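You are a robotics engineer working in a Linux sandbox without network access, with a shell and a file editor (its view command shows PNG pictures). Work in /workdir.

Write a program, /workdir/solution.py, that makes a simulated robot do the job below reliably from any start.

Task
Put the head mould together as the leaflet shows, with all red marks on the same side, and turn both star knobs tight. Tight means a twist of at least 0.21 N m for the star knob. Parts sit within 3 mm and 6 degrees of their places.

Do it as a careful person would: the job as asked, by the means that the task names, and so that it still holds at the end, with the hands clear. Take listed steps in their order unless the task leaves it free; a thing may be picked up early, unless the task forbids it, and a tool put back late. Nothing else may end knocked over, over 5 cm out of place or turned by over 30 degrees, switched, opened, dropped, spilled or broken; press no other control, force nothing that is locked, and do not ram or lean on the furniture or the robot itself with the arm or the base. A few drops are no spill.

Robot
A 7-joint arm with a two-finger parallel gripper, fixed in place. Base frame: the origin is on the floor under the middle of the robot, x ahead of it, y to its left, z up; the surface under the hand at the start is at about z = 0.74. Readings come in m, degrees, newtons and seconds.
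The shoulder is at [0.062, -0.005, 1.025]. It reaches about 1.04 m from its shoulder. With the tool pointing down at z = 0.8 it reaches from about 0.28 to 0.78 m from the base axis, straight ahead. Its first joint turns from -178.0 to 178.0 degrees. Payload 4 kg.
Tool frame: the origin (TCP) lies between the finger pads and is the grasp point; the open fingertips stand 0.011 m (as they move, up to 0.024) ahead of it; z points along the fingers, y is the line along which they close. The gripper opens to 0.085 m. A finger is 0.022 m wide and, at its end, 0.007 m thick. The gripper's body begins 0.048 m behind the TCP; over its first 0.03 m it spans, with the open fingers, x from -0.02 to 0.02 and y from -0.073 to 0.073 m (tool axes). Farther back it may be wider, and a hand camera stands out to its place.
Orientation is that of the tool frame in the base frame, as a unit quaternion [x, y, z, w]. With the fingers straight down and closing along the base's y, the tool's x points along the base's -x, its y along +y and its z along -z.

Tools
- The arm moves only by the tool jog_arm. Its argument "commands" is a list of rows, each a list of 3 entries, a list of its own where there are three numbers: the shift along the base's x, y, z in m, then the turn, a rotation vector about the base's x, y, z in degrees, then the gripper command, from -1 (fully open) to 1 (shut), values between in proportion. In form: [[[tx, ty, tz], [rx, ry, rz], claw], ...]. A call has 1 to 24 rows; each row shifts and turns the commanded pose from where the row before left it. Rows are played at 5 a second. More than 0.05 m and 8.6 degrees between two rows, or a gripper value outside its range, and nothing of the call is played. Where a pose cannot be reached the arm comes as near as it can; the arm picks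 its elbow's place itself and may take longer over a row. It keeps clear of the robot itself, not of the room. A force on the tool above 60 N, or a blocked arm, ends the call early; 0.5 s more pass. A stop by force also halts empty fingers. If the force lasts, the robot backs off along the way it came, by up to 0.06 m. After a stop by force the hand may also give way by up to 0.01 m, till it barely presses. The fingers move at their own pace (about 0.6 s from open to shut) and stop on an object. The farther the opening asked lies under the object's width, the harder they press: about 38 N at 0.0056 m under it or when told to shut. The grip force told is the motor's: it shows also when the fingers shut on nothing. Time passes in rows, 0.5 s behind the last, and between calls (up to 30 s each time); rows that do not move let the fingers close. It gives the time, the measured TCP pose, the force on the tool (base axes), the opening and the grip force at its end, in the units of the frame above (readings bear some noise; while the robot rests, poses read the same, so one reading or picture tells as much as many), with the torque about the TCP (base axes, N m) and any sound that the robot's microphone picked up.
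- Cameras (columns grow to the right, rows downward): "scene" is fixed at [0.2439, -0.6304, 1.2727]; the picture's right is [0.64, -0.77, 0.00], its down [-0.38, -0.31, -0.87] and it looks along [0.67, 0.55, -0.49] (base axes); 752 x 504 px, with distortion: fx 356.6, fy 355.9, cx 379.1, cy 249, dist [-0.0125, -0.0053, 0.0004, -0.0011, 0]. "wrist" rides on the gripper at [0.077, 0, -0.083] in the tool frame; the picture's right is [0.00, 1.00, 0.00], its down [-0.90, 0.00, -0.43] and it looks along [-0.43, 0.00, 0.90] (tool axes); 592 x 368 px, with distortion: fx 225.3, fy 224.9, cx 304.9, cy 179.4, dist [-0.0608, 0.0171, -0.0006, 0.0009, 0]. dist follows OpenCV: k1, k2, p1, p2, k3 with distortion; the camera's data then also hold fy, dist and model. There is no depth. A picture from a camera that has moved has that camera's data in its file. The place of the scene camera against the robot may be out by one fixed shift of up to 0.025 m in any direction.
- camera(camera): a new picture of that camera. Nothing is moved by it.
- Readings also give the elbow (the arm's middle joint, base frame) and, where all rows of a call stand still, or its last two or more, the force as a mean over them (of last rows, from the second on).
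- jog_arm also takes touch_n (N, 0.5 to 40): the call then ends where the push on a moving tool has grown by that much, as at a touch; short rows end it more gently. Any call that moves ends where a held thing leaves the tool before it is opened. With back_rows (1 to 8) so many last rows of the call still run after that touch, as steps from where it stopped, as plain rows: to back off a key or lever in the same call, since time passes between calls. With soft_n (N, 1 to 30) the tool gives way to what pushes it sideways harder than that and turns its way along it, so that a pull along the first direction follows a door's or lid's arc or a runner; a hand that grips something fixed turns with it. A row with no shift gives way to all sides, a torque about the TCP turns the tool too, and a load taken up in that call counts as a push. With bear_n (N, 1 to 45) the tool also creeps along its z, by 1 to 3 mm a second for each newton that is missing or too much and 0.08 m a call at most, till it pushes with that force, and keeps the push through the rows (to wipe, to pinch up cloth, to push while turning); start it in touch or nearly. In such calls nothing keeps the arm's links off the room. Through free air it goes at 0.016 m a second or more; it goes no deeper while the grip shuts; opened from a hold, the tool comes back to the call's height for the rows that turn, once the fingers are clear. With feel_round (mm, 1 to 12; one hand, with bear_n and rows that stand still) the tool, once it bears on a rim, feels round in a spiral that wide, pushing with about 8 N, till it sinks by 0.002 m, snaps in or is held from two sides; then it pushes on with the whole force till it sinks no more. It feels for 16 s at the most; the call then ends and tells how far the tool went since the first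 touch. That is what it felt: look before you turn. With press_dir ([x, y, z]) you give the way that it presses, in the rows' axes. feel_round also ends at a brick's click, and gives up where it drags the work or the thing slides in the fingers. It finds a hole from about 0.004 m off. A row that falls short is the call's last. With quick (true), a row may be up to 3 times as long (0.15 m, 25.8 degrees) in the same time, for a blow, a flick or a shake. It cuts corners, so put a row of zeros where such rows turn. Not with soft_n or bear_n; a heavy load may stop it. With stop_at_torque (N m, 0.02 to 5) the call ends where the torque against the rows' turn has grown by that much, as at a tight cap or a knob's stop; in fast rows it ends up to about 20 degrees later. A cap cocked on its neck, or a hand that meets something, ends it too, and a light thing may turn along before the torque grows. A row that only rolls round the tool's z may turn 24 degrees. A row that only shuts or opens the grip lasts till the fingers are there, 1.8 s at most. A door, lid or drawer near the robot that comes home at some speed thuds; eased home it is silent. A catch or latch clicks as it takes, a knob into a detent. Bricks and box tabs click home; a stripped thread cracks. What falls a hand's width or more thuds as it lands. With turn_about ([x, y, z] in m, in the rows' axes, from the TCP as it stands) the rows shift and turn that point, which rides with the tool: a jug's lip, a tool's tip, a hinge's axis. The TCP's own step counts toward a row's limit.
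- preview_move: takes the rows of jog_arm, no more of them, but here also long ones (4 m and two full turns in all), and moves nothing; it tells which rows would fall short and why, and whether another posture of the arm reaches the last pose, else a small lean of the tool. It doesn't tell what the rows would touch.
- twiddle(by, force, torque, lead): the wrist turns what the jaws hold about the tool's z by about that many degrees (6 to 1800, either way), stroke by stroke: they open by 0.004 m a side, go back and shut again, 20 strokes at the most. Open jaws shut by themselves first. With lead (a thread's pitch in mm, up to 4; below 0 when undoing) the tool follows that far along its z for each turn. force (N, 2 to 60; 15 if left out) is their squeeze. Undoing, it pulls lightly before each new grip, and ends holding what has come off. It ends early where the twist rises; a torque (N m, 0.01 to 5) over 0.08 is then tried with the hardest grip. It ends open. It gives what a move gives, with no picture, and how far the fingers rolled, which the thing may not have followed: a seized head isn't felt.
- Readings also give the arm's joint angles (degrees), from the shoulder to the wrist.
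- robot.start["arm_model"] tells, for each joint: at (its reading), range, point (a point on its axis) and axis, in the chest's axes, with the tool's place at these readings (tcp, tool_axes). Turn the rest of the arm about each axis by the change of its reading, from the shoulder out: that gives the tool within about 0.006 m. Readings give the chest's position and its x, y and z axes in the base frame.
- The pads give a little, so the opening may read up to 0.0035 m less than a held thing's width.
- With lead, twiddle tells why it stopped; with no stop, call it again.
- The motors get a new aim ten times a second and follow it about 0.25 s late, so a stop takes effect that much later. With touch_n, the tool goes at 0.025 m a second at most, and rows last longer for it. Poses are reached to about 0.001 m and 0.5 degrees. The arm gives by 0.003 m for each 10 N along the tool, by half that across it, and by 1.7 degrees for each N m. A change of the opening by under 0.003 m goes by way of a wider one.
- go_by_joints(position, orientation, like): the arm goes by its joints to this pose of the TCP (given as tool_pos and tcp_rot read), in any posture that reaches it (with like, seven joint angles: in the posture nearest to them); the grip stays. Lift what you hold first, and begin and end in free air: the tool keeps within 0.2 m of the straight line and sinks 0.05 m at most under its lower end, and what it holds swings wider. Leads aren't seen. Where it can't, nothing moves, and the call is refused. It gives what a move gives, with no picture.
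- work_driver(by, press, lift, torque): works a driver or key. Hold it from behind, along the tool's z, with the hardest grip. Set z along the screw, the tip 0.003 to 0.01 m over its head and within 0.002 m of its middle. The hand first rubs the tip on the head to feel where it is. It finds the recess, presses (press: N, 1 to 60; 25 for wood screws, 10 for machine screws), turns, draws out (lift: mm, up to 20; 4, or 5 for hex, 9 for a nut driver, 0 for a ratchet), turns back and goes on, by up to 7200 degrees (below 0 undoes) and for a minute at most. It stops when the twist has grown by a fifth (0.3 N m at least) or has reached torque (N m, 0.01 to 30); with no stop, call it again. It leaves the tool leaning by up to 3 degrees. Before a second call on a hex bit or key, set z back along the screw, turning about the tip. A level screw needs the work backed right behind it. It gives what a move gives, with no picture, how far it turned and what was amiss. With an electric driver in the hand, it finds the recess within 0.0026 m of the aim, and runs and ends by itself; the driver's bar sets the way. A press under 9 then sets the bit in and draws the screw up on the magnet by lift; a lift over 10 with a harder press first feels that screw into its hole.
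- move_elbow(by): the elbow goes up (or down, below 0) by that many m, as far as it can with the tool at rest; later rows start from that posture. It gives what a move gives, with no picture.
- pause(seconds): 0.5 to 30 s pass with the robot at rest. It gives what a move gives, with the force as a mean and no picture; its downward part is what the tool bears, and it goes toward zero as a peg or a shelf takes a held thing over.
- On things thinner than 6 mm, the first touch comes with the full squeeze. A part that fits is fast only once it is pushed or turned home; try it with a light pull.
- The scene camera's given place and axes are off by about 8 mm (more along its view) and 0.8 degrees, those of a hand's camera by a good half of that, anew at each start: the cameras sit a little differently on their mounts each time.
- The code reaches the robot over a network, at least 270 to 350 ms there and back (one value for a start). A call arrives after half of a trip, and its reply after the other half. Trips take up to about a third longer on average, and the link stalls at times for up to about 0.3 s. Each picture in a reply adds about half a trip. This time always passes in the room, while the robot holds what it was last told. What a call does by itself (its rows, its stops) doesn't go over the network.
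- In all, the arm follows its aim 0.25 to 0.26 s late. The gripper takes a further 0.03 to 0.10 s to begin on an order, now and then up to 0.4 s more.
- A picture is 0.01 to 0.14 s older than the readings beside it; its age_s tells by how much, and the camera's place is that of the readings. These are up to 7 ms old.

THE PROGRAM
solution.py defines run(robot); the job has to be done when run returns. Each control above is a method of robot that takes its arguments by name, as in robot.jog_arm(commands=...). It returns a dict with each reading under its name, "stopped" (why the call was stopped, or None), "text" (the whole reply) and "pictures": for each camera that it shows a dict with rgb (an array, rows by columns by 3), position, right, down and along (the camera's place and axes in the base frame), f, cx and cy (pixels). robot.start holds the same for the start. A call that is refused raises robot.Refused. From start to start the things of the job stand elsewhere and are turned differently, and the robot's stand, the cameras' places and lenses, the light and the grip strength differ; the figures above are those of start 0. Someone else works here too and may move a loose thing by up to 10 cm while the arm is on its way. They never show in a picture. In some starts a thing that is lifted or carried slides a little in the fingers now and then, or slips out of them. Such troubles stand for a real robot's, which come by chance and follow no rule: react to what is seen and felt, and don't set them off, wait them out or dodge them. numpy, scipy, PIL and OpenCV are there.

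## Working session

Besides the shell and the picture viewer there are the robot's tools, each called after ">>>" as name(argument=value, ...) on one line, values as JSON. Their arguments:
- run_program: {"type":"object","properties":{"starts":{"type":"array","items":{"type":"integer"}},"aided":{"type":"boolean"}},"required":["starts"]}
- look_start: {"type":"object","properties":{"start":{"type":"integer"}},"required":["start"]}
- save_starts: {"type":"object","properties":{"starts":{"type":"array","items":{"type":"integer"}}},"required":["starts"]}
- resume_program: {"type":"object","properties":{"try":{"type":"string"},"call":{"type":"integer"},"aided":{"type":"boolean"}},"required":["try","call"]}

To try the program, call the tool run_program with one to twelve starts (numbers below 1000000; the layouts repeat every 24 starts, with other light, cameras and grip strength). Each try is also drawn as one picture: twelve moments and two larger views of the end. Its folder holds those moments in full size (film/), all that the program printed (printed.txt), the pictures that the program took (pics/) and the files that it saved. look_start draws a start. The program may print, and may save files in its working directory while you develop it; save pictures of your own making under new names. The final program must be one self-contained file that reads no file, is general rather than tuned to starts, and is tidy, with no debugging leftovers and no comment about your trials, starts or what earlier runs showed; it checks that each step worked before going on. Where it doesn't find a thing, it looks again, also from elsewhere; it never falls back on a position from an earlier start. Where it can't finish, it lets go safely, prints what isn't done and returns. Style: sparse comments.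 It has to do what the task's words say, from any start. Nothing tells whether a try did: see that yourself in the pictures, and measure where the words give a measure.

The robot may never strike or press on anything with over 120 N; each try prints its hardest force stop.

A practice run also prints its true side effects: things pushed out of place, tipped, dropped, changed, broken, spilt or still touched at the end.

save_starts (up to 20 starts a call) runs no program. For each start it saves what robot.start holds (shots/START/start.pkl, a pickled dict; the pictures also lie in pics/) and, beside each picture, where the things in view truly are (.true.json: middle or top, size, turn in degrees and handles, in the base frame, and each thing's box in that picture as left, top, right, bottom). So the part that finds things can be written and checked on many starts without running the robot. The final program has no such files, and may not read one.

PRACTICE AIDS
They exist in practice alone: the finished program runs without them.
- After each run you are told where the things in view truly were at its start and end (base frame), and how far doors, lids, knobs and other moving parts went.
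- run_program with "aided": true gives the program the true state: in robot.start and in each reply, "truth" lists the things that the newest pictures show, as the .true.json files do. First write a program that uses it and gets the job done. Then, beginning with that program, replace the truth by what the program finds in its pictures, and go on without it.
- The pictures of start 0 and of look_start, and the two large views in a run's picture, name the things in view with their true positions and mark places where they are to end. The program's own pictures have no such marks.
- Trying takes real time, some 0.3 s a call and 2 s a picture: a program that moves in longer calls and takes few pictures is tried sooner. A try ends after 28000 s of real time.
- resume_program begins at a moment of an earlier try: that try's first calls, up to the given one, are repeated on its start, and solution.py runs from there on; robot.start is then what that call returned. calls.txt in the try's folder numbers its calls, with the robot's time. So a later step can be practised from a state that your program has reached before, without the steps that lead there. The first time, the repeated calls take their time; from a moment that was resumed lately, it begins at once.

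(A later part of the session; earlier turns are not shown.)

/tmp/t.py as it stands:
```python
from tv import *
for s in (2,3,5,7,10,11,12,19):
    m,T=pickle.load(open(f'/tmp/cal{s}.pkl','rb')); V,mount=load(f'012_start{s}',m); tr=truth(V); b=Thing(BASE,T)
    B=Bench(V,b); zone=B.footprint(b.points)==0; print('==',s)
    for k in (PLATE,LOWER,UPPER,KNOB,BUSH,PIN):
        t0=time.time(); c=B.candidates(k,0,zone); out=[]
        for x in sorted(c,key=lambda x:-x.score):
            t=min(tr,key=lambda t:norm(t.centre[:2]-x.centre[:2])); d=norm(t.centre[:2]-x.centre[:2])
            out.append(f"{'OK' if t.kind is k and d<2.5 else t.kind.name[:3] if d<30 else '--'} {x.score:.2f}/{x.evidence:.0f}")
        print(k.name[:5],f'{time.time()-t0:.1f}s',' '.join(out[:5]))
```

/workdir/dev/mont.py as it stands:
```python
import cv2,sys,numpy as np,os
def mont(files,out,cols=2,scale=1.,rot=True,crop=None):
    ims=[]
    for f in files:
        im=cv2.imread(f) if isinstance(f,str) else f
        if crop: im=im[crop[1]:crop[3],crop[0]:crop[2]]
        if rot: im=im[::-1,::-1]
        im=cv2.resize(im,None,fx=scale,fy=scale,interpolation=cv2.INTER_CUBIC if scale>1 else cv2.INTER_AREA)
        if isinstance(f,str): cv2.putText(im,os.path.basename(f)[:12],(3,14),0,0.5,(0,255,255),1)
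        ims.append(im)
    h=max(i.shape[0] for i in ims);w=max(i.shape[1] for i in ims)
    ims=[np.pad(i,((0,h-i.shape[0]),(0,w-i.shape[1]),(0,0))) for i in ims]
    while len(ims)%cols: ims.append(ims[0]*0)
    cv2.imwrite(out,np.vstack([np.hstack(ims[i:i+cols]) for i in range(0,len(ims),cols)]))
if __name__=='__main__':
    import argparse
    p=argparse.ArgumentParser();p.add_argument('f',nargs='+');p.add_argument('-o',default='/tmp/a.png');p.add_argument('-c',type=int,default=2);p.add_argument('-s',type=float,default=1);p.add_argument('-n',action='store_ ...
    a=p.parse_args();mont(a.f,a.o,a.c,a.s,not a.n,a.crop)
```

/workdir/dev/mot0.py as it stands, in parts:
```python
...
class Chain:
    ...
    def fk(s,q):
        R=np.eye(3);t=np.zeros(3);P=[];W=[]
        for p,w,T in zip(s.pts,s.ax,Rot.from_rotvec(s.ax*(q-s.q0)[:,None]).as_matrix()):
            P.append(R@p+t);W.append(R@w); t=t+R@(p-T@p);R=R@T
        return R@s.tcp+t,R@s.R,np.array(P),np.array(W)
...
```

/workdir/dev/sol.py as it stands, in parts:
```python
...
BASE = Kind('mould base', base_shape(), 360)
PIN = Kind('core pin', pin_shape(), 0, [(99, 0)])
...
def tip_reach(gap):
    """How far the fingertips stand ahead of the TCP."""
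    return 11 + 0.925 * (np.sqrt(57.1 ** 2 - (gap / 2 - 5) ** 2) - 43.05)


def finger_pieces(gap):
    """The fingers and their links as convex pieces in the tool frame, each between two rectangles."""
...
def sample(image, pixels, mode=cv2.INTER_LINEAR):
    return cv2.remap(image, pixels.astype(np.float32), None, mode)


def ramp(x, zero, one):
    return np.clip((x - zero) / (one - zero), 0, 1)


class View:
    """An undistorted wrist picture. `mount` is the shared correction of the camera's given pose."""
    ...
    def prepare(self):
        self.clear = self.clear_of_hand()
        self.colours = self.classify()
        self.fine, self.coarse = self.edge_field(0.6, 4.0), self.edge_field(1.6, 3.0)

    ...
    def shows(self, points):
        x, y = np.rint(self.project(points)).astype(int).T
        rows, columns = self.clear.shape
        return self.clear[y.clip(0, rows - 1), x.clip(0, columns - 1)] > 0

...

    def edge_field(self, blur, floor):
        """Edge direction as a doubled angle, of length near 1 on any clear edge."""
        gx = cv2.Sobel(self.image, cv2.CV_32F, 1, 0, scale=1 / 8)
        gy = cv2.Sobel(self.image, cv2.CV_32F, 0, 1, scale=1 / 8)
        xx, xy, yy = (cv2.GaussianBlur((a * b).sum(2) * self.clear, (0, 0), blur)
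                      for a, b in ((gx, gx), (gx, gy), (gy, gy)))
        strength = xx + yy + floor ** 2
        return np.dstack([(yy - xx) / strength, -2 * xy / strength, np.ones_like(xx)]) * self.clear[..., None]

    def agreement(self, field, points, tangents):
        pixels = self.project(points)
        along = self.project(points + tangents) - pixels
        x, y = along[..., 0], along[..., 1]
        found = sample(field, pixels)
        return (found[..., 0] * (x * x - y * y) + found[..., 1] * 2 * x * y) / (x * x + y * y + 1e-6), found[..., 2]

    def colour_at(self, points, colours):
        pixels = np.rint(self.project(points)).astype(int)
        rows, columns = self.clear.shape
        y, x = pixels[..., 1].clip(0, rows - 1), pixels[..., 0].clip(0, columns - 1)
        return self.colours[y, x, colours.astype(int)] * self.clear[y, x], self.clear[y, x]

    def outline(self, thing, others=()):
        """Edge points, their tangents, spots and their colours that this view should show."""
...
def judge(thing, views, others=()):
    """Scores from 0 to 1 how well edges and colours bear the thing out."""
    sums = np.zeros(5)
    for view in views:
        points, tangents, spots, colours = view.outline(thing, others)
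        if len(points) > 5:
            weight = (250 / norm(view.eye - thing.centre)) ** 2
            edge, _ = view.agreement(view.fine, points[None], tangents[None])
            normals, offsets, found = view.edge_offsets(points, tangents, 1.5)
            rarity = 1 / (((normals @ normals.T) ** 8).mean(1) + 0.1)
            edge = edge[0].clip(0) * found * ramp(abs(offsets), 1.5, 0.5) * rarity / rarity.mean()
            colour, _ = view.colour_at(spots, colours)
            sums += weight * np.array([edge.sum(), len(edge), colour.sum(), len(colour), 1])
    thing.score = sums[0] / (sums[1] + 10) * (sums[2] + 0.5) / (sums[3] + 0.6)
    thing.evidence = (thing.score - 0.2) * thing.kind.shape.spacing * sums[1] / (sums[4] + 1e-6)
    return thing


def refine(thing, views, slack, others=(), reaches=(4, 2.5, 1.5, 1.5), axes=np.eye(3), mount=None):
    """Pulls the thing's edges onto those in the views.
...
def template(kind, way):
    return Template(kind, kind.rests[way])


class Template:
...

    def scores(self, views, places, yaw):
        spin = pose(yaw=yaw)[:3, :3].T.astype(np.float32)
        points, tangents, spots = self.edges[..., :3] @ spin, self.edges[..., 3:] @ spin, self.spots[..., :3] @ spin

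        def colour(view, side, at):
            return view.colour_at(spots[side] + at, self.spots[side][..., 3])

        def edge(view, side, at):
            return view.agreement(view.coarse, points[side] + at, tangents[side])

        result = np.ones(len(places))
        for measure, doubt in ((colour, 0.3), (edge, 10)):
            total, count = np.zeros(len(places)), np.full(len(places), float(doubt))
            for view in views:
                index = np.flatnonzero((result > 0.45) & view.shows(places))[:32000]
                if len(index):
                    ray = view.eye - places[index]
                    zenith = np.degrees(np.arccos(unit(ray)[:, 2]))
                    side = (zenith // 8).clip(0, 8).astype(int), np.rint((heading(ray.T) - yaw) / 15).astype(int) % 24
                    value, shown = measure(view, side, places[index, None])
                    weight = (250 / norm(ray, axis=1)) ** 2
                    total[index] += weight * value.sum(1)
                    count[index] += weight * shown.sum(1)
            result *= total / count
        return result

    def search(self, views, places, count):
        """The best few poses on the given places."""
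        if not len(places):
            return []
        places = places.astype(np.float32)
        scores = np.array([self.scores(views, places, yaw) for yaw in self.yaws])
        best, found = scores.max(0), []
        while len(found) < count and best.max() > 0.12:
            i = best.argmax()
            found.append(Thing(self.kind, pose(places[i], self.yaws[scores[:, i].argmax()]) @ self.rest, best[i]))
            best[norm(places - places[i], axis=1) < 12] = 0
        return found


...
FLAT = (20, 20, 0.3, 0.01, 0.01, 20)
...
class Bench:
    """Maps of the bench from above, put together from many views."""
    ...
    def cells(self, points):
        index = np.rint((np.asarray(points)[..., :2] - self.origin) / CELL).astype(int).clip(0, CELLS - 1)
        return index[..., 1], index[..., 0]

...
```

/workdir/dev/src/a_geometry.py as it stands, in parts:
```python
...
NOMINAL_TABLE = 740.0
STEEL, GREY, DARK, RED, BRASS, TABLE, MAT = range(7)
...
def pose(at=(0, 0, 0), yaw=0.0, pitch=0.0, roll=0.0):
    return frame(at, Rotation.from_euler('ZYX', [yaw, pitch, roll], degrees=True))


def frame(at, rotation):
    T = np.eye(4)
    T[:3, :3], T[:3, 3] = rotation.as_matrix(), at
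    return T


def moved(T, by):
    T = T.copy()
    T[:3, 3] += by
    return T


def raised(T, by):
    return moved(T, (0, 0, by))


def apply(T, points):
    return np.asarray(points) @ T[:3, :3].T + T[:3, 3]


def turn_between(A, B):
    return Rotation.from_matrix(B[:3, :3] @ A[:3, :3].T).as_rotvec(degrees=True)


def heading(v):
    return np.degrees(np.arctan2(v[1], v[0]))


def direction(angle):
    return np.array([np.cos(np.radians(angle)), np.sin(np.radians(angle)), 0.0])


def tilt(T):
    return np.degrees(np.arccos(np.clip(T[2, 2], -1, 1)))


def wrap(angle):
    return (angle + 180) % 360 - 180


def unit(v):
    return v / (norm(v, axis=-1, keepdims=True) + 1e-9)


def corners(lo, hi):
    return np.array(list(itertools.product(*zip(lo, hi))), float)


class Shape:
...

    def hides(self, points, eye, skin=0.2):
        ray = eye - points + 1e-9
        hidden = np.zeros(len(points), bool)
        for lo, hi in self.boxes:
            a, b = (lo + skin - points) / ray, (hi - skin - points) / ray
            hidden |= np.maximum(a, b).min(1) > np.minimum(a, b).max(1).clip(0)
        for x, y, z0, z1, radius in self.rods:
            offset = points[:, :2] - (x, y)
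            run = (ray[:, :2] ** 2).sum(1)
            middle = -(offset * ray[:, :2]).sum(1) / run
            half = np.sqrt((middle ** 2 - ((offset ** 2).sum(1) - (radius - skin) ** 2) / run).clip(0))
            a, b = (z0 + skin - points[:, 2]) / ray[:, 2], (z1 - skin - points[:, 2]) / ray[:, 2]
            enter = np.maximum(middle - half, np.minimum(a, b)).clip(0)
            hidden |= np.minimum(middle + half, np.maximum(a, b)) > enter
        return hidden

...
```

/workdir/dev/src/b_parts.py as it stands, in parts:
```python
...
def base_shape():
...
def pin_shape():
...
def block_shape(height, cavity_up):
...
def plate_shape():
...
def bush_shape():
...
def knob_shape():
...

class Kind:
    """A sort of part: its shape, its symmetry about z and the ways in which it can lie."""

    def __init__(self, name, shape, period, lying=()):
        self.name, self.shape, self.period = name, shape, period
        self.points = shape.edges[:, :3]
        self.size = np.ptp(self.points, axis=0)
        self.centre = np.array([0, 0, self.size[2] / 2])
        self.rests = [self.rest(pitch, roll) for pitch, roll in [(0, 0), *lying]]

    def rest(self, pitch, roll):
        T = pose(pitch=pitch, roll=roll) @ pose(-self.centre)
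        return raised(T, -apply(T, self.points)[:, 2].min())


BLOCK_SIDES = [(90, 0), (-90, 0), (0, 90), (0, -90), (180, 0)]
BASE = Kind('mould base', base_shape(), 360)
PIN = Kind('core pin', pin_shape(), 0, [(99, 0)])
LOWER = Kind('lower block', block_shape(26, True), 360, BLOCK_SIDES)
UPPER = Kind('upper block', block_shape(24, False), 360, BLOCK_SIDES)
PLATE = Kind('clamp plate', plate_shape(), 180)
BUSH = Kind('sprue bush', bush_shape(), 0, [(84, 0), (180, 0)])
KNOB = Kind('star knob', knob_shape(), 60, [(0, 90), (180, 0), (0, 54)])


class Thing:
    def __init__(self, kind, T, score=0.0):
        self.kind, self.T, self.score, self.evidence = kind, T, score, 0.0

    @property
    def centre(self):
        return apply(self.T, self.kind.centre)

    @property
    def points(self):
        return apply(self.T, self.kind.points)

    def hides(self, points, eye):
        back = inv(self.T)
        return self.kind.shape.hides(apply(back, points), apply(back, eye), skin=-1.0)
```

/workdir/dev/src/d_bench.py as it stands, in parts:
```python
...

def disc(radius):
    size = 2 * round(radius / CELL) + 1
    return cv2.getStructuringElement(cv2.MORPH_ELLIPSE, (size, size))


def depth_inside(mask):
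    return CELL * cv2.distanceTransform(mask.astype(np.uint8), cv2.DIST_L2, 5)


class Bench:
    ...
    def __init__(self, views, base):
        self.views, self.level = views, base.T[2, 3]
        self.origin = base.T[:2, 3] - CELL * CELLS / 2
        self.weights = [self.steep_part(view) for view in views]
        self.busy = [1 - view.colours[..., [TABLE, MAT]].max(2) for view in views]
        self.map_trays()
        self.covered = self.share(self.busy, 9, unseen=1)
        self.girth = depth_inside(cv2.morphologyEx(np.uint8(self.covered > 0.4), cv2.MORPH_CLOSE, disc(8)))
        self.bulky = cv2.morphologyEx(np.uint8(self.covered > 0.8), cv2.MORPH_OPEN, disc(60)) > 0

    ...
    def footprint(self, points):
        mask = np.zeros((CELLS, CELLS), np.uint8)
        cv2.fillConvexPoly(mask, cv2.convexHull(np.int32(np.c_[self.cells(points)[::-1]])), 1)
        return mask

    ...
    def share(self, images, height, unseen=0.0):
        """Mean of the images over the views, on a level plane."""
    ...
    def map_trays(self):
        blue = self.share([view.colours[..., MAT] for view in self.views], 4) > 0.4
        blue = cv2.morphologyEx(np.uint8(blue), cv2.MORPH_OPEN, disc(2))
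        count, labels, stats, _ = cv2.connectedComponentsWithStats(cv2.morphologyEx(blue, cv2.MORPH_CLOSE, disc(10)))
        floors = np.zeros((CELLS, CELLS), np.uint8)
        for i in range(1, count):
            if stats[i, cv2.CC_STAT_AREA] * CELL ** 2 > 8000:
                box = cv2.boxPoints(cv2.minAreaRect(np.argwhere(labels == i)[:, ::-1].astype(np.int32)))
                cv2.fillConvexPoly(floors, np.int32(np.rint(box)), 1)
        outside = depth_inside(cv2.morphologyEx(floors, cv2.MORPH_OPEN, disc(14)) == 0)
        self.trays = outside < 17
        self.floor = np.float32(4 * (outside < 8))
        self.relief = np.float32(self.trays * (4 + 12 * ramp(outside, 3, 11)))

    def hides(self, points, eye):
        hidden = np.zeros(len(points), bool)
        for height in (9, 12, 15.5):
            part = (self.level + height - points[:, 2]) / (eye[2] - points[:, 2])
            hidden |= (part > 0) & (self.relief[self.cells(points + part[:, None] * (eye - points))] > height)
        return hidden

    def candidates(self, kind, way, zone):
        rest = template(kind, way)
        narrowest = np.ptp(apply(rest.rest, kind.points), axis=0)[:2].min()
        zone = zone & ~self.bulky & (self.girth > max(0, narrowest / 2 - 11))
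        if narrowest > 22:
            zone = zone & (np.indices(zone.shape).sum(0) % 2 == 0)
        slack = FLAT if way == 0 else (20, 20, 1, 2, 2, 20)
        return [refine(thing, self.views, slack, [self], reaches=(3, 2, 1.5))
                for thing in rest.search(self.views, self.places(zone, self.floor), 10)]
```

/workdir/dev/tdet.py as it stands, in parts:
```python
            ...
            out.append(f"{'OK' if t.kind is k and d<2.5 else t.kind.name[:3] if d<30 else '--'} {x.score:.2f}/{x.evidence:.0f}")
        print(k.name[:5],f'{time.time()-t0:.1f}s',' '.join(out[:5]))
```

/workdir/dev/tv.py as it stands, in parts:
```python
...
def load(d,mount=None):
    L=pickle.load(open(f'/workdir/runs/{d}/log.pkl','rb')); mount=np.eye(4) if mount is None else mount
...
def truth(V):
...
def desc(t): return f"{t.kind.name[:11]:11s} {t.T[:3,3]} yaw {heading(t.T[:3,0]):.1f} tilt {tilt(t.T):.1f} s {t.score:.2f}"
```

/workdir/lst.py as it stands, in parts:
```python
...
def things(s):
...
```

```bash
cd /workdir/dev; cat > /tmp/t2.py <<'E'
from tv import *
s=3
m,T=pickle.load(open(f'/tmp/cal{s}.pkl','rb')); V,mount=load(f'012_start{s}',m); tr=truth(V); b=Thing(BASE,T)
B=Bench(V,b)
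x=[refine(t,V,FLAT,[B]) for t in tr if t.kind is PIN and t.T[1,3]<-300][0]; print(desc(x),B.covered[B.cells(x.centre)],B.floor[B.cells(x.centre)],B.relief[B.cells(x.centre)])
P=x.T[:3,3]+np.array([(i,j,0) for i in (-2,0,2) for j in (-2,0,2)])
print(template(PIN,0).scores(V,P.astype(np.float32),0))
for v in V:
    if v.shows(x.centre[None])[0]:
        p,t,sp,c=v.outline(x); print(v.colour_at(sp,c)[0],v.agreement(v.coarse,p[None],t[None])[0].mean(),judge(x,[v],[B]).score)
for s in (2,3,5,7,10,11,12,19):
    m,T=pickle.load(open(f'/tmp/cal{s}.pkl','rb')); V,mount=load(f'012_start{s}',m); B=Bench(V,Thing(BASE,T))
    print(s,[(np.array(cv2.minAreaRect(c)[0])*2+B.origin,np.array(cv2.minAreaRect(c)[1])*2+1) for c in cv2.findContours(np.uint8(B.trays),cv2.RETR_LIST,cv2.CHAIN_APPROX_NONE)[0]],{(t['name'][:3],*t['centre'][:2]) for v in V for t in v.truth if t['name'] in('pin tray','block tray')})
E
./py /tmp/t2.py
```

```text
core pin    [ 664.19 -402.48  740.14] yaw 100.0 tilt 0.0 s 0.44 1.0 0.0 0.0
[ 0.07  0.04 -0.03  0.11  0.08  0.01  0.05  0.03 -0.03]
[1. 1. 1. 1. 1. 1. 1.] -0.1418141891291188 0.13458485600621362
[1. 1. 1.] 0.08126766386603226 0.17258693234740624
[1. 1. 1. 1. 1. 1. 1.] -0.08117014934017322 0.21891699523436095
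[1. 1. 1. 1. 1. 1. 1.] 0.016473165249759267 0.42927450794253114
[1. 1. 1. 1. 1. 1. 1.] 0.4112249082961698 0.45879567511537356
2 [(array([619.36, 205.  ]), array([213., 205.])), (array([ 525.33, -228.43]), array([205.34, 187.81]))] {('blo', 0.62, 0.205), ('pin', 0.525, -0.229)}
3 [(array([610.85, 251.12]), array([215.71, 207.81])), (array([ 610.14, -297.09]), array([203., 183.]))] {('pin', 0.612, -0.298), ('blo', 0.612, 0.251)}
5 [(array([490.58, 251.36]), array([211., 201.])), (array([ 621.58, -275.64]), array([201., 183.]))] {('blo', 0.491, 0.25), ('pin', 0.622, -0.277)}
7 [(array([497.01, 229.47]), array([205.98, 216.14])), (array([ 609.93, -298.91]), array([201., 183.]))] {('pin', 0.61, -0.3), ('blo', 0.498, 0.229)}
10 [(array([620.07, 255.34]), array([213., 203.])), (array([ 610.07, -249.66]), array([203., 183.]))] {('blo', 0.62, 0.255), ('pin', 0.61, -0.25)}
11 [(array([ 626.52, -412.79]), array([217.64, 207.5 ])), (array([ 219.57, -712.93]), array([204.65, 184.85]))] {('pin', 0.219, -0.714), ('blo', 0.627, -0.413)}
12 [(array([669.66, 254.5 ]), array([213., 201.])), (array([ 660.66, -249.5 ]), array([201., 183.]))] {('pin', 0.66, -0.25), ('blo', 0.67, 0.255)}
19 [(array([701.72, 294.44]), array([215.55, 205.35])), (array([ 658.72, -249.56]), array([203., 183.]))] {('pin', 0.66, -0.25), ('blo', 0.703, 0.295)}
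```

```bash
cd /workdir/dev; python3 - <<'E'
s=open('src/c_vision.py').read()
s=s.replace("self.fine, self.coarse = self.edge_field(0.6, 4.0), self.edge_field(1.6, 3.0)","self.field = self.edge_field()")
s=s.replace("def edge_field(self, blur, floor)","def edge_field(self)").replace("(0, 0), blur)","(0, 0), 0.7)").replace("xx + yy + floor ** 2","xx + yy + 14")
s=s.replace("def agreement(self, field, points, tangents)","def agreement(self, points, tangents)").replace("sample(field, pixels)","sample(self.field, pixels)")
s=s.replace("""        return (found[..., 0] * (x * x - y * y) + found[..., 1] * 2 * x * y) / (x * x + y * y + 1e-6), found[..., 2]""",
"""        value = (found[..., 0] * (x * x - y * y) + found[..., 1] * 2 * x * y) / (x * x + y * y + 1e-6)
        return value.clip(0), found[..., 2]""")
s=s.replace("view.agreement(view.fine, ","view.agreement(").replace("edge[0].clip(0)","edge[0]")
s=s.replace("""            return view.agreement(view.coarse, points[side] + at, tangents[side])
""","""            value, shown = view.agreement(points[side] + at, tangents[side])
            for other in others:
                shown *= ~other.hides((points[side] + at).reshape(-1, 3), view.eye).reshape(shown.shape)
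            return value * shown, shown
""")
s=s.replace("def scores(self, views, places, yaw)","def scores(self, views, places, yaw, others)").replace("def search(self, views, places, count)","def search(self, views, places, count, others=())").replace("self.scores(views, places, yaw)","self.scores(views, places, yaw, others)").replace("best.max() > 0.12","best.max() > 0.2")
open('src/c_vision.py','w').write(s)
s=open('src/d_bench.py').read()
s=s.replace("self.floor), 10)","self.floor), 10, [self])").replace("outside < 17","outside < 16")
open('src/d_bench.py','w').write(s)
E
sed -i "s/out\[:5\]/out[:4]/; s/for s in (2,3,5,7,10,11,12,19)/for s in (2,3,5,11)/" /tmp/t.py; ./py /tmp/t.py
```

```text
== 2
clamp 3.3s OK 0.84/340 cla 0.34/74 cla 0.30/53 cla 0.30/51
lower 1.8s OK 0.69/208 OK 0.68/189 upp 0.37/69 upp 0.35/57
upper 2.0s low 0.67/126 low 0.67/118 OK 0.67/121 OK 0.59/98
star  1.0s OK 0.54/64 OK 0.52/63 -- 0.15/-10 -- 0.12/-17
sprue 0.3s OK 0.55/58
core  1.6s OK 0.60/64 OK 0.49/37 low 0.25/7 cor 0.20/0
== 3
clamp 4.0s OK 0.78/302 cla 0.29/48 cla 0.28/40 cla 0.25/23
lower 2.3s OK 0.68/199 OK 0.62/184 upp 0.38/64 upp 0.32/54
upper 2.7s OK 0.64/104 OK 0.61/110 low 0.58/102 low 0.47/77
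star  0.8s OK 0.40/43 OK 0.37/28 -- 0.13/-14 -- 0.09/-23
sprue 0.2s OK 0.51/60
core  1.3s OK 0.65/77 OK 0.40/28 low 0.22/3 -- 0.19/-2
== 5
clamp 3.7s OK 0.83/336 cla 0.35/79 cla 0.35/81 cla 0.28/40
lower 2.7s OK 0.61/174 OK 0.56/141 upp 0.38/72 upp 0.37/73
upper 2.6s OK 0.69/131 OK 0.68/132 low 0.60/105 low 0.49/72
star  0.8s OK 0.50/66 OK 0.48/50 -- 0.13/-12 -- 0.09/-18
sprue 0.2s OK 0.56/70
core  1.5s OK 0.55/65 OK 0.48/49 -- 0.20/1 low 0.19/-1
== 11
clamp 3.6s OK 0.89/466 cla 0.33/90 cla 0.33/88 cla 0.31/73
lower 1.9s OK 0.69/153 OK 0.66/253 upp 0.40/86 upp 0.36/59
upper 2.1s OK 0.70/141 OK 0.65/111 low 0.60/141 low 0.54/70
star  0.9s OK 0.44/48 OK 0.41/44 -- 0.11/-17
sprue 0.2s OK 0.54/57
core  1.6s OK 0.61/71 OK 0.49/45 low 0.27/13 low 0.17/-5
```

```bash
cd /workdir/dev; cat > /tmp/t2.py <<'E'
import pickle,numpy as np
from mot0 import *
np.set_printoptions(precision=3,suppress=True)
for s in (0,5,11):
    d=pickle.load(open(f'/workdir/shots/{s}/start.pkl','rb')); c=Chain(d); p,R,P,W=c.fk(np.zeros(7)); print(np.degrees(c.lim).T); print(P.T,p)
E
./py /tmp/t2.py; grep -n "left\|drop\|slip" ../runs/011_start8/printed.txt | cut -c1-400 | head -5; tail -5 ../runs/011_start8/calls.txt
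```

```text
[[-175. -126. -175.    2. -175. -117. -175.]
 [ 175.  126.  175.  145.  175.  117.  175.]]
[[ 0.06   0.06   0.06   0.06   0.06   0.06   0.06 ]
 [-0.    -0.005 -0.012 -0.006  0.001  0.001  0.001]
 [ 0.896  1.025  1.235  1.445  1.654  1.76   1.927]] [0.06  0.001 2.069]
[[-175. -126. -175.    2. -175. -117. -175.]
 [ 175.  126.  175.  145.  175.  117.  175.]]
[[ 0.06   0.06   0.06   0.06   0.06   0.06   0.06 ]
 [-0.    -0.005 -0.012 -0.005  0.001  0.001  0.001]
 [ 0.896  1.025  1.235  1.446  1.654  1.76   1.927]] [0.06  0.001 2.069]
[[-175. -126. -175.    2. -175. -117. -175.]
 [ 175.  126.  175.  145.  175.  117.  175.]]
[[ 0.06   0.06   0.06   0.06   0.06   0.06   0.06 ]
 [-0.    -0.005 -0.012 -0.005  0.001  0.001  0.001]
 [ 0.896  1.025  1.235  1.446  1.654  1.76   1.927]] [0.06  0.001 2.069]
295 498.9 s camera
296 501.5 s jog_arm
297 501.8 s camera
298 503.0 s go_by_joints
299 504.4 s jog_arm
```

```bash
cd /workdir/dev; cat > src/e_arm.py <<'E'
# ---------------------------------------------------------------- the arm

SHOULDER = np.array([60.0, 0.0, 1025.0])
WRIST_TO_TCP, WRIST_REACH = 309.0, 722.0
CAMERA_AT, CAMERA_ALONG = np.array([77.0, 0, -83]), np.array([-0.43, 0, 0.903])
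FULL_GAP = 85.0
STILL = (np.zeros(3), np.zeros(3))


class Setback(Exception):
    """A step went wrong and may be tried again."""


def pointing_down(at, yaw, pitch=0.0):
    """At yaw 0 the camera is on the -x side; a positive pitch leans the hand towards its camera."""
    return pose(at, yaw, 180 - pitch)


def wrist_of(T):
    return T[..., :3, 3] - WRIST_TO_TCP * T[..., :3, 2] - SHOULDER


def roll_of(T):
    """About the angle of the last joint at this pose."""
    return wrap(heading(T[..., :3, 1].T) + 90 - heading(wrist_of(T).T))


def within_reach(T):
    """The pose, drawn in towards the robot as far as is needed to reach it."""
    wrist = wrist_of(T)
    excess = norm(wrist[:2]) - np.sqrt(WRIST_REACH ** 2 - wrist[2] ** 2)
    return moved(T, -max(0, excess) * direction(heading(wrist)))


class Chain:
    def __init__(self, start):
        model, axes, origin = start['arm_model'], np.array(start['chest axes']), np.array(start['chest position'])
        self.zero, self.limits = np.radians(model['at']), np.radians(model['range'])
        self.points = (np.array(model['point']) @ axes + origin) * 1000
        self.axes = unit(np.array(model['axis']) @ axes)
        self.tool = frame((np.array(model['tcp']) @ axes + origin) * 1000,
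                          Rotation.from_matrix((np.array(model['tool_axes']) @ axes).T))

    def forward(self, joints):
        T, points, axes = np.eye(4), [], []
        for point, axis, angle in zip(self.points, self.axes, joints - self.zero):
            points.append(apply(T, point))
            axes.append(T[:3, :3] @ axis)
            turn = Rotation.from_rotvec(axis * angle)
            T = T @ frame(point - turn.apply(point), turn)
        return T @ self.tool, np.array(points), np.array(axes)

    def joints_for(self, target):
        """Elbow-up joint angles in degrees, or None if the pose is out of reach."""
        margin = np.array([0.25, 0.2, 0.25, 0.1, 0.25, 0.1, 0.25])
        upright = np.array([0, 0, 3, 0, 0, 0, 0])
        roll, solutions = roll_of(target), []
        for seed in [roll] + [roll - 360 * np.sign(roll)] * int(abs(roll) > 135):
            joints = np.radians([heading(wrist_of(target)), 40, 0, 80, 0, 57, seed])
            for i in range(60):
                T, points, axes = self.forward(joints)
                error = np.r_[target[:3, 3] - T[:3, 3], 300 * np.radians(turn_between(T, target))]
                over = joints.clip(self.limits[:, 0] + margin, self.limits[:, 1] - margin) - joints
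                rows = np.vstack([np.cross(axes, T[:3, 3] - points).T, 300 * axes.T,
                                  np.diag(300 * (over != 0)), np.diag(upright), 4 * np.eye(7)])
                step = np.linalg.lstsq(rows, np.r_[error, 300 * over, -upright * joints, np.zeros(7)], rcond=None)[0]
                if abs(step).max() < 1e-3:
                    break
                joints += step * min(1, 0.4 * 0.95 ** i / abs(step).max())
            if norm(error) < 4:
                solutions.append(np.degrees(joints))
        return min(solutions, key=lambda q: abs(q[2]), default=None)


class Arm:
    def __init__(self, robot):
        self.robot, self.state = robot, robot.start
        self.chain = Chain(robot.start)
        self.mount = np.eye(4)
        self.opening = self.gap

    @property
    def tool(self):
        return frame(np.array(self.state['tool_pos']) * 1000, Rotation.from_quat(self.state['tcp_rot']))

    @property
    def gap(self):
        return float(np.clip(self.state['finger_gap'] * 1000, 0, FULL_GAP))

    def look(self):
        return View(self.robot.camera(camera='wrist')['pictures']['wrist'], self.tool, self.gap, self.mount)

    def jog(self, steps, **options):
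        """Plays (shift, turn) steps; False if they were cut short."""
        claw = float(np.clip(1 - 2 * self.opening / FULL_GAP, -1, 1))
        rows = [[(np.asarray(shift) / 1000).tolist(), np.asarray(turn, float).tolist(), claw] for shift, turn in steps]
        for i in range(0, len(rows), 24):
            self.state = self.robot.jog_arm(commands=rows[i:i + 24], **options)
            if self.state['stopped'] or 'out of reach' in self.state['text']:
                return False
        return True

    def open_to(self, gap):
        self.opening = gap
        self.jog([STILL])

    def follow(self, poses, step=25.0, **options):
        steps = []
        for A, B in zip([self.tool, *poses], poses):
            shift, turn = B[:3, 3] - A[:3, 3], turn_between(A, B)
            n = int(np.ceil(max(norm(shift) / step, norm(turn) / 8, 1e-6)))
            steps += [(shift / n, turn / n)] * n
        return self.jog(steps, **options)

    def rise(self, by, step=25.0, **options):
        return self.follow([raised(self.tool, by)], step, **options)

    def settle(self, target, tolerance=0.3):
        for _ in range(7):
            shift, turn = target[:3, 3] - self.tool[:3, 3], turn_between(self.tool, target)
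            if norm(shift[:2]) < tolerance and abs(shift[2]) < 2 * tolerance and norm(turn) < 2 * tolerance:
                return
            if norm(shift) > 10 or norm(turn) > 5 or not self.jog([(0.6 * shift, 0.5 * turn), STILL]):
                return

    def sweep(self, target):
        """Poses on the straight way to the target, turning the way that the last joint allows."""
        ends, yaws, leans = (self.tool, target), [], []
        joints = self.chain.joints_for(target)
        for T, roll in zip(ends, (self.state['joint angles'][6], roll_of(target) if joints is None else joints[6])):
            yaws.append(heading(wrist_of(T)) - 180 + roll + wrap(roll_of(T) - roll))
            leans.append(turn_between(pointing_down(T[:3, 3], yaws[-1]), T))
        a, b = (np.r_[T[:3, 3], yaw, lean] for T, yaw, lean in zip(ends, yaws, leans))
        n = int(max(norm((b - a)[:3]) / 20, norm((b - a)[3:]) / 7)) + 2
        return [frame(p[:3], Rotation.from_rotvec(p[4:], degrees=True)) @ pointing_down((0, 0, 0), p[3])
                for p in np.linspace(a, b, n)]

    def swing_to(self, target):
        """Goes by the joints, which also puts the elbow back up."""
        joints = self.chain.joints_for(target)
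        if joints is None:
            return False
        try:
            self.state = self.robot.go_by_joints(position=(target[:3, 3] / 1000).tolist(), like=joints.tolist(),
                                                 orientation=Rotation.from_matrix(target[:3, :3]).as_quat().tolist())
        except self.robot.Refused:
            return False
        return not self.state['stopped']
E
cat > src/f_grasps.py <<'E'
# ---------------------------------------------------------------- choosing grasps

HAND_BODY = [((-41, -45, -150), (41, 45, -70)), ((-50, -50, -310), (50, 50, -132)),
             ((40, -25, -116), (108, 25, -72)), ((-70, -22, -144), (-38, 22, -91)),
             ((45, -48, -195), (90, 48, -145))]
PITCHES = (0, 8, -8, 16, -16, 24, -24, 32, -32, 40, -40, 47, -47, 54, -54, -60)
HOVER = 45.0


def lattice(piece, spacing):
    """Points on the surface of a convex piece given by its eight corners."""
    piece = piece.reshape(2, 2, 2, 3)
    counts = [int(norm(np.diff(piece, axis=axis), axis=3).max() / spacing) + 2 for axis in range(3)]
    a, b, c = (np.linspace((1, 0), (0, 1), n) for n in counts)
    surface = np.ones(counts, bool)
    surface[1:-1, 1:-1, 1:-1] = False
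    return np.einsum('ai,bj,ck,ijkd->abcd', a, b, c, piece)[surface]


@functools.cache
def hand_points(gap):
    pieces = finger_pieces(gap)
    return np.vstack([lattice(piece, 5) for piece in pieces[:4]] + [lattice(piece, 11) for piece in pieces[4:]]
                     + [lattice(corners(*box), 14) for box in HAND_BODY])


class Obstacles:
    """Heights of everything on the bench, also grown sideways by several margins."""

    def __init__(self, bench, things):
        self.bench = bench
        heights = np.maximum(bench.relief, bench.clutter)
        for thing in things:
            for solid in thing.kind.shape.solids():
                points = apply(thing.T, solid)
                heights = np.maximum(heights, bench.footprint(points) * np.float32(points[:, 2].max() - bench.level))
        self.grown = {margin: cv2.dilate(heights, disc(margin)) for margin in (0, 2, 6, 12, 20)}

    def overlap(self, points, margin):
        return (self.grown[margin][self.bench.cells(points)] + self.bench.level - points[..., 2]).max(-1)

    def crowding(self, points):
        """Cost of bringing the points straight down to where they are."""
        cells, height = self.bench.cells(points), points[:, 2] - self.bench.level
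        depths = [(self.grown[margin][cells] - height).max() for margin in (0, 2, 6, 12)]
        return np.inf if depths[0] > 3 else np.dot((20, 6, 2, 0.6), ramp(np.array(depths), -0.9, 1))


class Grasp:
    def __init__(self, thing, tool, width, opening, cost):
        self.thing, self.tool, self.width, self.opening, self.cost = thing, tool, width, opening, cost
        self.hold = inv(thing.T) @ tool
        self.goal = None


def strain(tools, roll_weight):
    """Cost of tool poses for the arm; infinite where it cannot hover over them."""
    stretch = np.maximum(norm(wrist_of(tools), axis=-1), norm(wrist_of(tools) + (0, 0, HOVER), axis=-1))
    cost = 2 * ramp(stretch, 660, WRIST_REACH) + roll_weight * ramp(abs(roll_of(tools)), 110, 175) ** 2
    return np.where((stretch > WRIST_REACH) | (tools[..., 2, 2] > -0.45), np.inf, cost)


def pad_contact(thing, attitude, width, low):
    """The tool pose with the pads' lowest corner `low` over the thing's foot, and how deep they then hold."""
    tip = tip_reach(width)
    x, z = np.meshgrid(np.arange(-11, 11.1, 1.0), tip - np.arange(0, 36, 0.5))
    pad = apply(attitude, np.c_[x.ravel(), np.zeros(x.size), z.ravel()])
    lift = thing.points[:, 2].min() + low - pad[:, 2].min()
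    waist = apply(thing.T, thing.kind.waist)
    bottom, top = waist[:, 2].min(), waist[:, 2].max()
    touching = pad[(pad[:, 2] + lift > bottom - 0.5) & (pad[:, 2] + lift < top + 0.5)]
    if not len(touching):
        return None, 0
    return moved(attitude, (*(waist.mean(0) - touching.mean(0))[:2], lift)), top - lift - pad[:, 2].min()


def grasps_on(thing, obstacles):
    kind, grasps = thing.kind, []
    upright = tilt(thing.T) < 25
    for angle, width, cost in kind.jaws:
        closing = thing.T[:3, :3] @ direction(angle)
        if abs(closing[2]) > 0.35:
            continue
        for pitch, (rank, low) in itertools.product(PITCHES, enumerate(kind.lows if upright else (1.3, 8, 16, 26))):
            low = max(1.3, low - 5 * abs(np.sin(np.radians(pitch))))
            tool, depth = pad_contact(thing, pointing_down((0, 0, 0), heading(closing) - 90, pitch), width, low)
            if depth < 4 or not np.isfinite(strain(tool, 2)):
                continue
            effort = cost + strain(tool, 2) + (pitch / 20) ** 2 + abs(pitch) / 20 + 0.7 * rank + 60 * closing[2] ** 2
            options = [(obstacles.crowding(apply(tool, hand_points(width + spare))) + penalty, width + spare)
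                       for spare, penalty in ((18, 0), (11, 0.4), (6, 1.5))]
            crowding, opening = min(options)
            if np.isfinite(crowding):
                grasps.append(Grasp(thing, tool, width, opening, effort + crowding))
    return sorted(grasps, key=lambda grasp: grasp.cost)


def best_transfer(grasps, goals, extra, obstacles, chain, limit=60.0):
    """The cheapest grasp that also brings its thing to one of the goals."""
    best, goals = None, np.array(goals)
    for grasp in grasps:
        if grasp.cost + np.min(extra) >= limit:
            break
        tools = goals @ grasp.hold
        lean = np.degrees(np.arccos(-tools[:, 2, 2].clip(-1, 1)))
        costs = grasp.cost + extra + strain(tools, 7) + (lean / 30) ** 2 + 100 * tools[:, 2, 1] ** 2
        for i in np.argsort(costs)[:60]:
            if costs[i] >= limit:
                break
            cost = costs[i] + obstacles.crowding(apply(tools[i], hand_points(grasp.width + RELEASE)))
            if cost < limit:
                if chain.joints_for(grasp.tool) is None:
                    break
                if chain.joints_for(tools[i]) is not None:
                    best, limit, grasp.goal = grasp, cost - 0.05, i
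    return best
E
python3 - <<'E'
s=open('src/f_grasps.py').read().replace("HOVER = 45.0","HOVER, RELEASE = 45.0, 10.0")
open('src/f_grasps.py','w').write(s)
s=open('src/a_geometry.py').read()
s=s.replace("    def hides(self, points, eye, skin","""    def solids(self):
        for lo, hi in self.boxes:
            yield corners(lo, hi)
        for x, y, z0, z1, radius in self.rods:
            yield np.array([direction(a) * radius + (x, y, z) for a in range(0, 360, 30) for z in (z0, z1)])

    def hides(self, points, eye, skin""")
open('src/a_geometry.py','w').write(s)
s=open('src/b_parts.py').read()
a=s.index('class Kind'); b=s.index('class Thing')
s=s[:a]+'''class Kind:
    """A sort of part.

    period: its symmetry about z, 0 if it is round
    lying:  (pitch, roll) of the ways in which it can lie other than upright
    waist:  (half length, half width, bottom, top) of the stretch that the pads hold
    jaws:   (angle, width, cost) of the lines along which they can close
    lows:   heights of the fingertips over its foot when it stands, best first
    """

    def __init__(self, name, shape, period, lying=(), waist=(0, 0, 0, 0), jaws=(), lows=()):
        self.name, self.shape, self.period, self.lows = name, shape, period, lows
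        self.spins = range(0, 360, period or 15)
        self.jaws = [(angle + spin, width, cost) for angle, width, cost in jaws for spin in self.spins]
        self.waist = corners((-waist[0], -waist[1], waist[2]), (waist[0], waist[1], waist[3]))
        self.points = np.vstack([shape.edges[:, :3], *shape.solids()])
        self.size = np.ptp(self.points, axis=0)
        self.centre = np.array([0, 0, self.size[2] / 2])
        self.rests = [self.rest(pitch, roll) for pitch, roll in [(0, 0), *lying]]

    def rest(self, pitch, roll):
        T = pose(pitch=pitch, roll=roll) @ pose(-self.centre)
        return raised(T, -apply(T, self.points)[:, 2].min())


BLOCK_SIDES = [(90, 0), (-90, 0), (0, 90), (0, -90), (180, 0)]
BLOCK_JAWS = [(90, 46, 0), (270, 46, 0), (0, 52, 0.3), (180, 52, 0.3)]
BASE = Kind('mould base', base_shape(), 360)
PIN = Kind('core pin', pin_shape(), 0, [(98.7, 0)], (0, 0, 15, 31), [(90, 9, 0)], (17, 20, 13))
LOWER = Kind('lower block', block_shape(26, True), 360, BLOCK_SIDES, (26, 23, 0, 26), BLOCK_JAWS, (11, 15, 18))
UPPER = Kind('upper block', block_shape(24, False), 360, BLOCK_SIDES, (26, 23, 0, 24), BLOCK_JAWS, (5, 10, 14, 17))
PLATE = Kind('clamp plate', plate_shape(), 180, [], (30, 24, 0, 10), [(90, 48, 0)], (1.3,))
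BUSH = Kind('sprue bush', bush_shape(), 0, [(83.7, 0), (180, 0)], (0, 0, 36, 47), [(90, 20, 0)], (35,))
KNOB = Kind('star knob', knob_shape(), 60, [(0, 90), (180, 0), (0, 54)], (6, 6, 7.5, 19.5),
            [(90, 28, 0), (0, 31, 6)], (5, 9, 13))


'''+s[b:]
open('src/b_parts.py','w').write(s)
s=open('src/d_bench.py').read()
s+='''
    def find(self, wanted, known, ways):
        """Looks for the wanted kinds, lying in the given ways, beside the known things."""
        zone = sum(self.footprint(thing.points) for thing in known) == 0
        candidates = [thing for kind in dict.fromkeys(wanted) for way in ways if way < len(kind.rests)
                      for thing in self.candidates(kind, way, zone)]
        wanted, found = list(wanted), []
        for thing in sorted(candidates, key=lambda thing: -thing.evidence):
            print_ = self.footprint(thing.points) > 0
            if thing.kind in wanted and thing.score > least_score(thing.kind) and zone[print_].mean() > 0.7:
                wanted.remove(thing.kind)
                found.append(thing)
                zone &= ~print_
        return found

    def map_clutter(self, known):
        """Heights of whatever is neither a tray nor a known thing. What was not seen counts too."""
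        explained = np.uint8(sum(self.footprint(thing.points) for thing in known) > 0)
        explained = cv2.dilate(explained, disc(10)) | cv2.dilate(np.uint8(self.trays), disc(6))
        standing = cv2.morphologyEx(np.uint8((self.covered > 0.75) & (explained == 0)), cv2.MORPH_OPEN, disc(4)) > 0
        slope, heights = 20 + 3 * depth_inside(standing), np.zeros(standing.shape, np.float32)
        for height in (25, 40, 60, 100, 160, 280):
            heights[standing] = height
            standing &= self.share(self.busy, height, unseen=1) > 0.75
        self.clutter = np.minimum(heights, slope)
'''
s=s.replace("print_","area").replace("def disc(","def least_score(kind):\n    return 0.42 if kind.size[0] > 40 else 0.28\n\n\ndef disc(")
s=s.replace("        self.map_trays()\n","        self.map_trays()\n        self.clutter = np.zeros_like(self.relief)\n")
open('src/d_bench.py','w').write(s)
E
cat > src/g_job.py <<'E'
# ---------------------------------------------------------------- the job

THREAD_LEAD, TIGHT = 1.25, 0.3
PLATE_TOP = 78.0


class Seat:
    """Where a part belongs, in the frame of the part under it, and how far it slides to get there."""

    def __init__(self, kind, at, travel, parent=None):
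        self.kind, self.offset, self.travel, self.parent = kind, pose(at), travel, parent
        self.part = None


def list_seats():
    pins = [Seat(PIN, (x, 0, 10), 8) for x in (-33, 33)]
    lowers = [Seat(LOWER, (x, 0, 18), 25) for x in (-33, 33)]
    uppers = [Seat(UPPER, (0, 0, 26), 6, lower) for lower in lowers]
    plate = Seat(PLATE, (0, 0, 68), 23.5)
    knobs = [Seat(KNOB, (x, 0, 85), 6.5) for x in (-73, 73)]
    return [*pins, *lowers, *uppers, plate, Seat(BUSH, (0, 0, -26), 36, plate), *knobs]


def polar(radius, azimuth, z):
    return np.r_[SHOULDER[:2], z] + radius * direction(azimuth)


class Job:
    def __init__(self, robot):
        self.arm = Arm(robot)
        self.seats = list_seats()
        self.level = NOMINAL_TABLE
        self.base = self.bench = self.held = self.lost_at = None
        self.loose, self.tight = [], []
        self.surveys, self.stale = 0, False

    @property
    def assembly(self):
        return [self.base] + [seat.part for seat in self.seats if seat.part]

    @property
    def in_hand(self):
        return [Thing(self.held.thing.kind, self.arm.tool @ inv(self.held.hold))] if self.held else []

    def others(self, thing):
        return [other for other in self.assembly + self.loose + self.in_hand if other is not thing]

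    def obstacles(self, without=None):
        return Obstacles(self.bench, [thing for thing in self.assembly + self.loose if thing is not without])

    def place_of(self, seat):
        return (seat.parent.part if seat.parent else self.base).T @ seat.offset

    # -------- moving about

    def aloft(self, T):
        return within_reach(raised(T, max(0, self.level + 175 - T[2, 3])))

    def withdraw(self):
        top = self.aloft(self.arm.tool)
        climb = top[2, 3] - self.arm.tool[2, 3]
        if climb > 3 and not self.arm.follow([within_reach(raised(self.arm.tool, min(climb, HOVER))), top]):
            raise Setback('the hand could not rise')

    def travel(self, target):
        """Takes the empty hand to the target from above."""
        self.withdraw()
        if not self.arm.swing_to(self.aloft(target)):
            return False
        return self.aloft(target)[2, 3] - target[2, 3] < 1 or self.arm.follow([target])

    def view_from(self, eye, yaw, pitch, back=0.0):
        attitude = pointing_down(eye, yaw, pitch)
        target = self.aloft(attitude @ pose(-CAMERA_AT - back * CAMERA_ALONG))
        if self.bench and self.obstacles().overlap(apply(target, hand_points(FULL_GAP)), 20) > -15:
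            return []
        if not self.travel(target):
            return []
        self.arm.open_to(FULL_GAP)
        return [self.arm.look()]

    def views_around(self, point, distance=220.0):
        azimuth = heading(point - SHOULDER)
        return [view for yaw, pitch in ((60, -15), (130, 20), (230, 20), (300, -15))
                for view in self.view_from(point, azimuth + yaw, pitch, distance)]

    def check_grip(self):
        if self.arm.gap < self.held.width - 4.5:
            self.lost_at, self.stale = self.arm.tool[:3, 3], True
            name, self.held = self.held.thing.kind.name, None
            raise Setback(f'the {name} slipped out of the fingers')

    def carry(self, target):
        """Takes the held part to the target, clear over all that is on the way."""
        obstacles = self.obstacles()
        load = apply(inv(self.held.hold), self.held.thing.kind.points)
        points = np.vstack([hand_points(self.held.width), load])
        for _ in range(2):
            poses = self.arm.sweep(target)
            heights = np.array([T[2, 3] + max(0, obstacles.overlap(apply(T, points), 20) + 20,
                                              self.level + 40 - apply(T, load)[:, 2].min()) for T in poses])
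            heights = np.max([heights, np.r_[heights[1:], 0], np.r_[0, heights[:-1]]], axis=0)
            heights = np.minimum(np.maximum.accumulate(heights), np.maximum.accumulate(heights[::-1])[::-1])
            arrived = self.arm.follow([within_reach(raised(T, z - T[2, 3])) for T, z in zip(poses, heights)])
            self.check_grip()
            if arrived:
                return
            self.withdraw()
            self.arm.swing_to(self.aloft(target))
            self.check_grip()
        raise Setback('the arm could not get there')

    # -------- finding things

    def search_base(self, views, middle, radius):
        grid = np.mgrid[-radius:radius:4, -radius:radius:4].reshape(2, -1).T
        places = np.c_[grid + middle[:2], np.full(len(grid), self.level)]
        places = places[views[-1].shows(places)]
        for angle in range(0, 360, 60):
            grey, shown = views[-1].colour_at(places + 25 * direction(angle) + (0, 0, 26), np.full(len(places), GREY))
            places = places[(grey > 0.3) | (shown == 0)]
        return template(BASE, 0).search(views, places, 5, self.in_hand)

    def find_base(self):
        """Finds the base from high up, then fits it and the camera's mount to views from all round."""
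        for radius, azimuth in itertools.product((450, 600), (0, -50, 50, -100, 100)):
            eye = polar(radius, azimuth, self.level + 420)
            high = self.view_from(eye, azimuth + 180, -30)
            fits = [refine(guess, high, (20, 20, 8, 0.01, 0.01, 10))
                    for guess in (self.search_base(high, eye, 320) if high else [])]
            base = max(fits, key=lambda fit: fit.score, default=None)
            if base is None or base.score < 0.4 or high[0].shows(base.points).mean() < 0.6:
                continue
            views = high + self.views_around(apply(base.T, (0, 0, 26)))
            base = self.calibrate(base, views, (12, 9, 6, 4, 3, 2, 1.5))
            if base.score > 0.5:
                self.base, self.level = base, base.T[2, 3]
                return views
            self.arm.mount[:] = np.eye(4)
        raise Setback('the mould base was not found')

    def calibrate(self, base, views, reaches):
        base = refine(base, views, (20, 20, 10, 0.01, 0.01, 10), reaches=reaches, mount=self.arm.mount)
        for view in views:
            view.prepare()
        return base

    def track_base(self, views):
        """Follows the base, with all that is on it, to where the views show it."""
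        def fit(guess):
            shift = guess.T @ inv(self.base.T)
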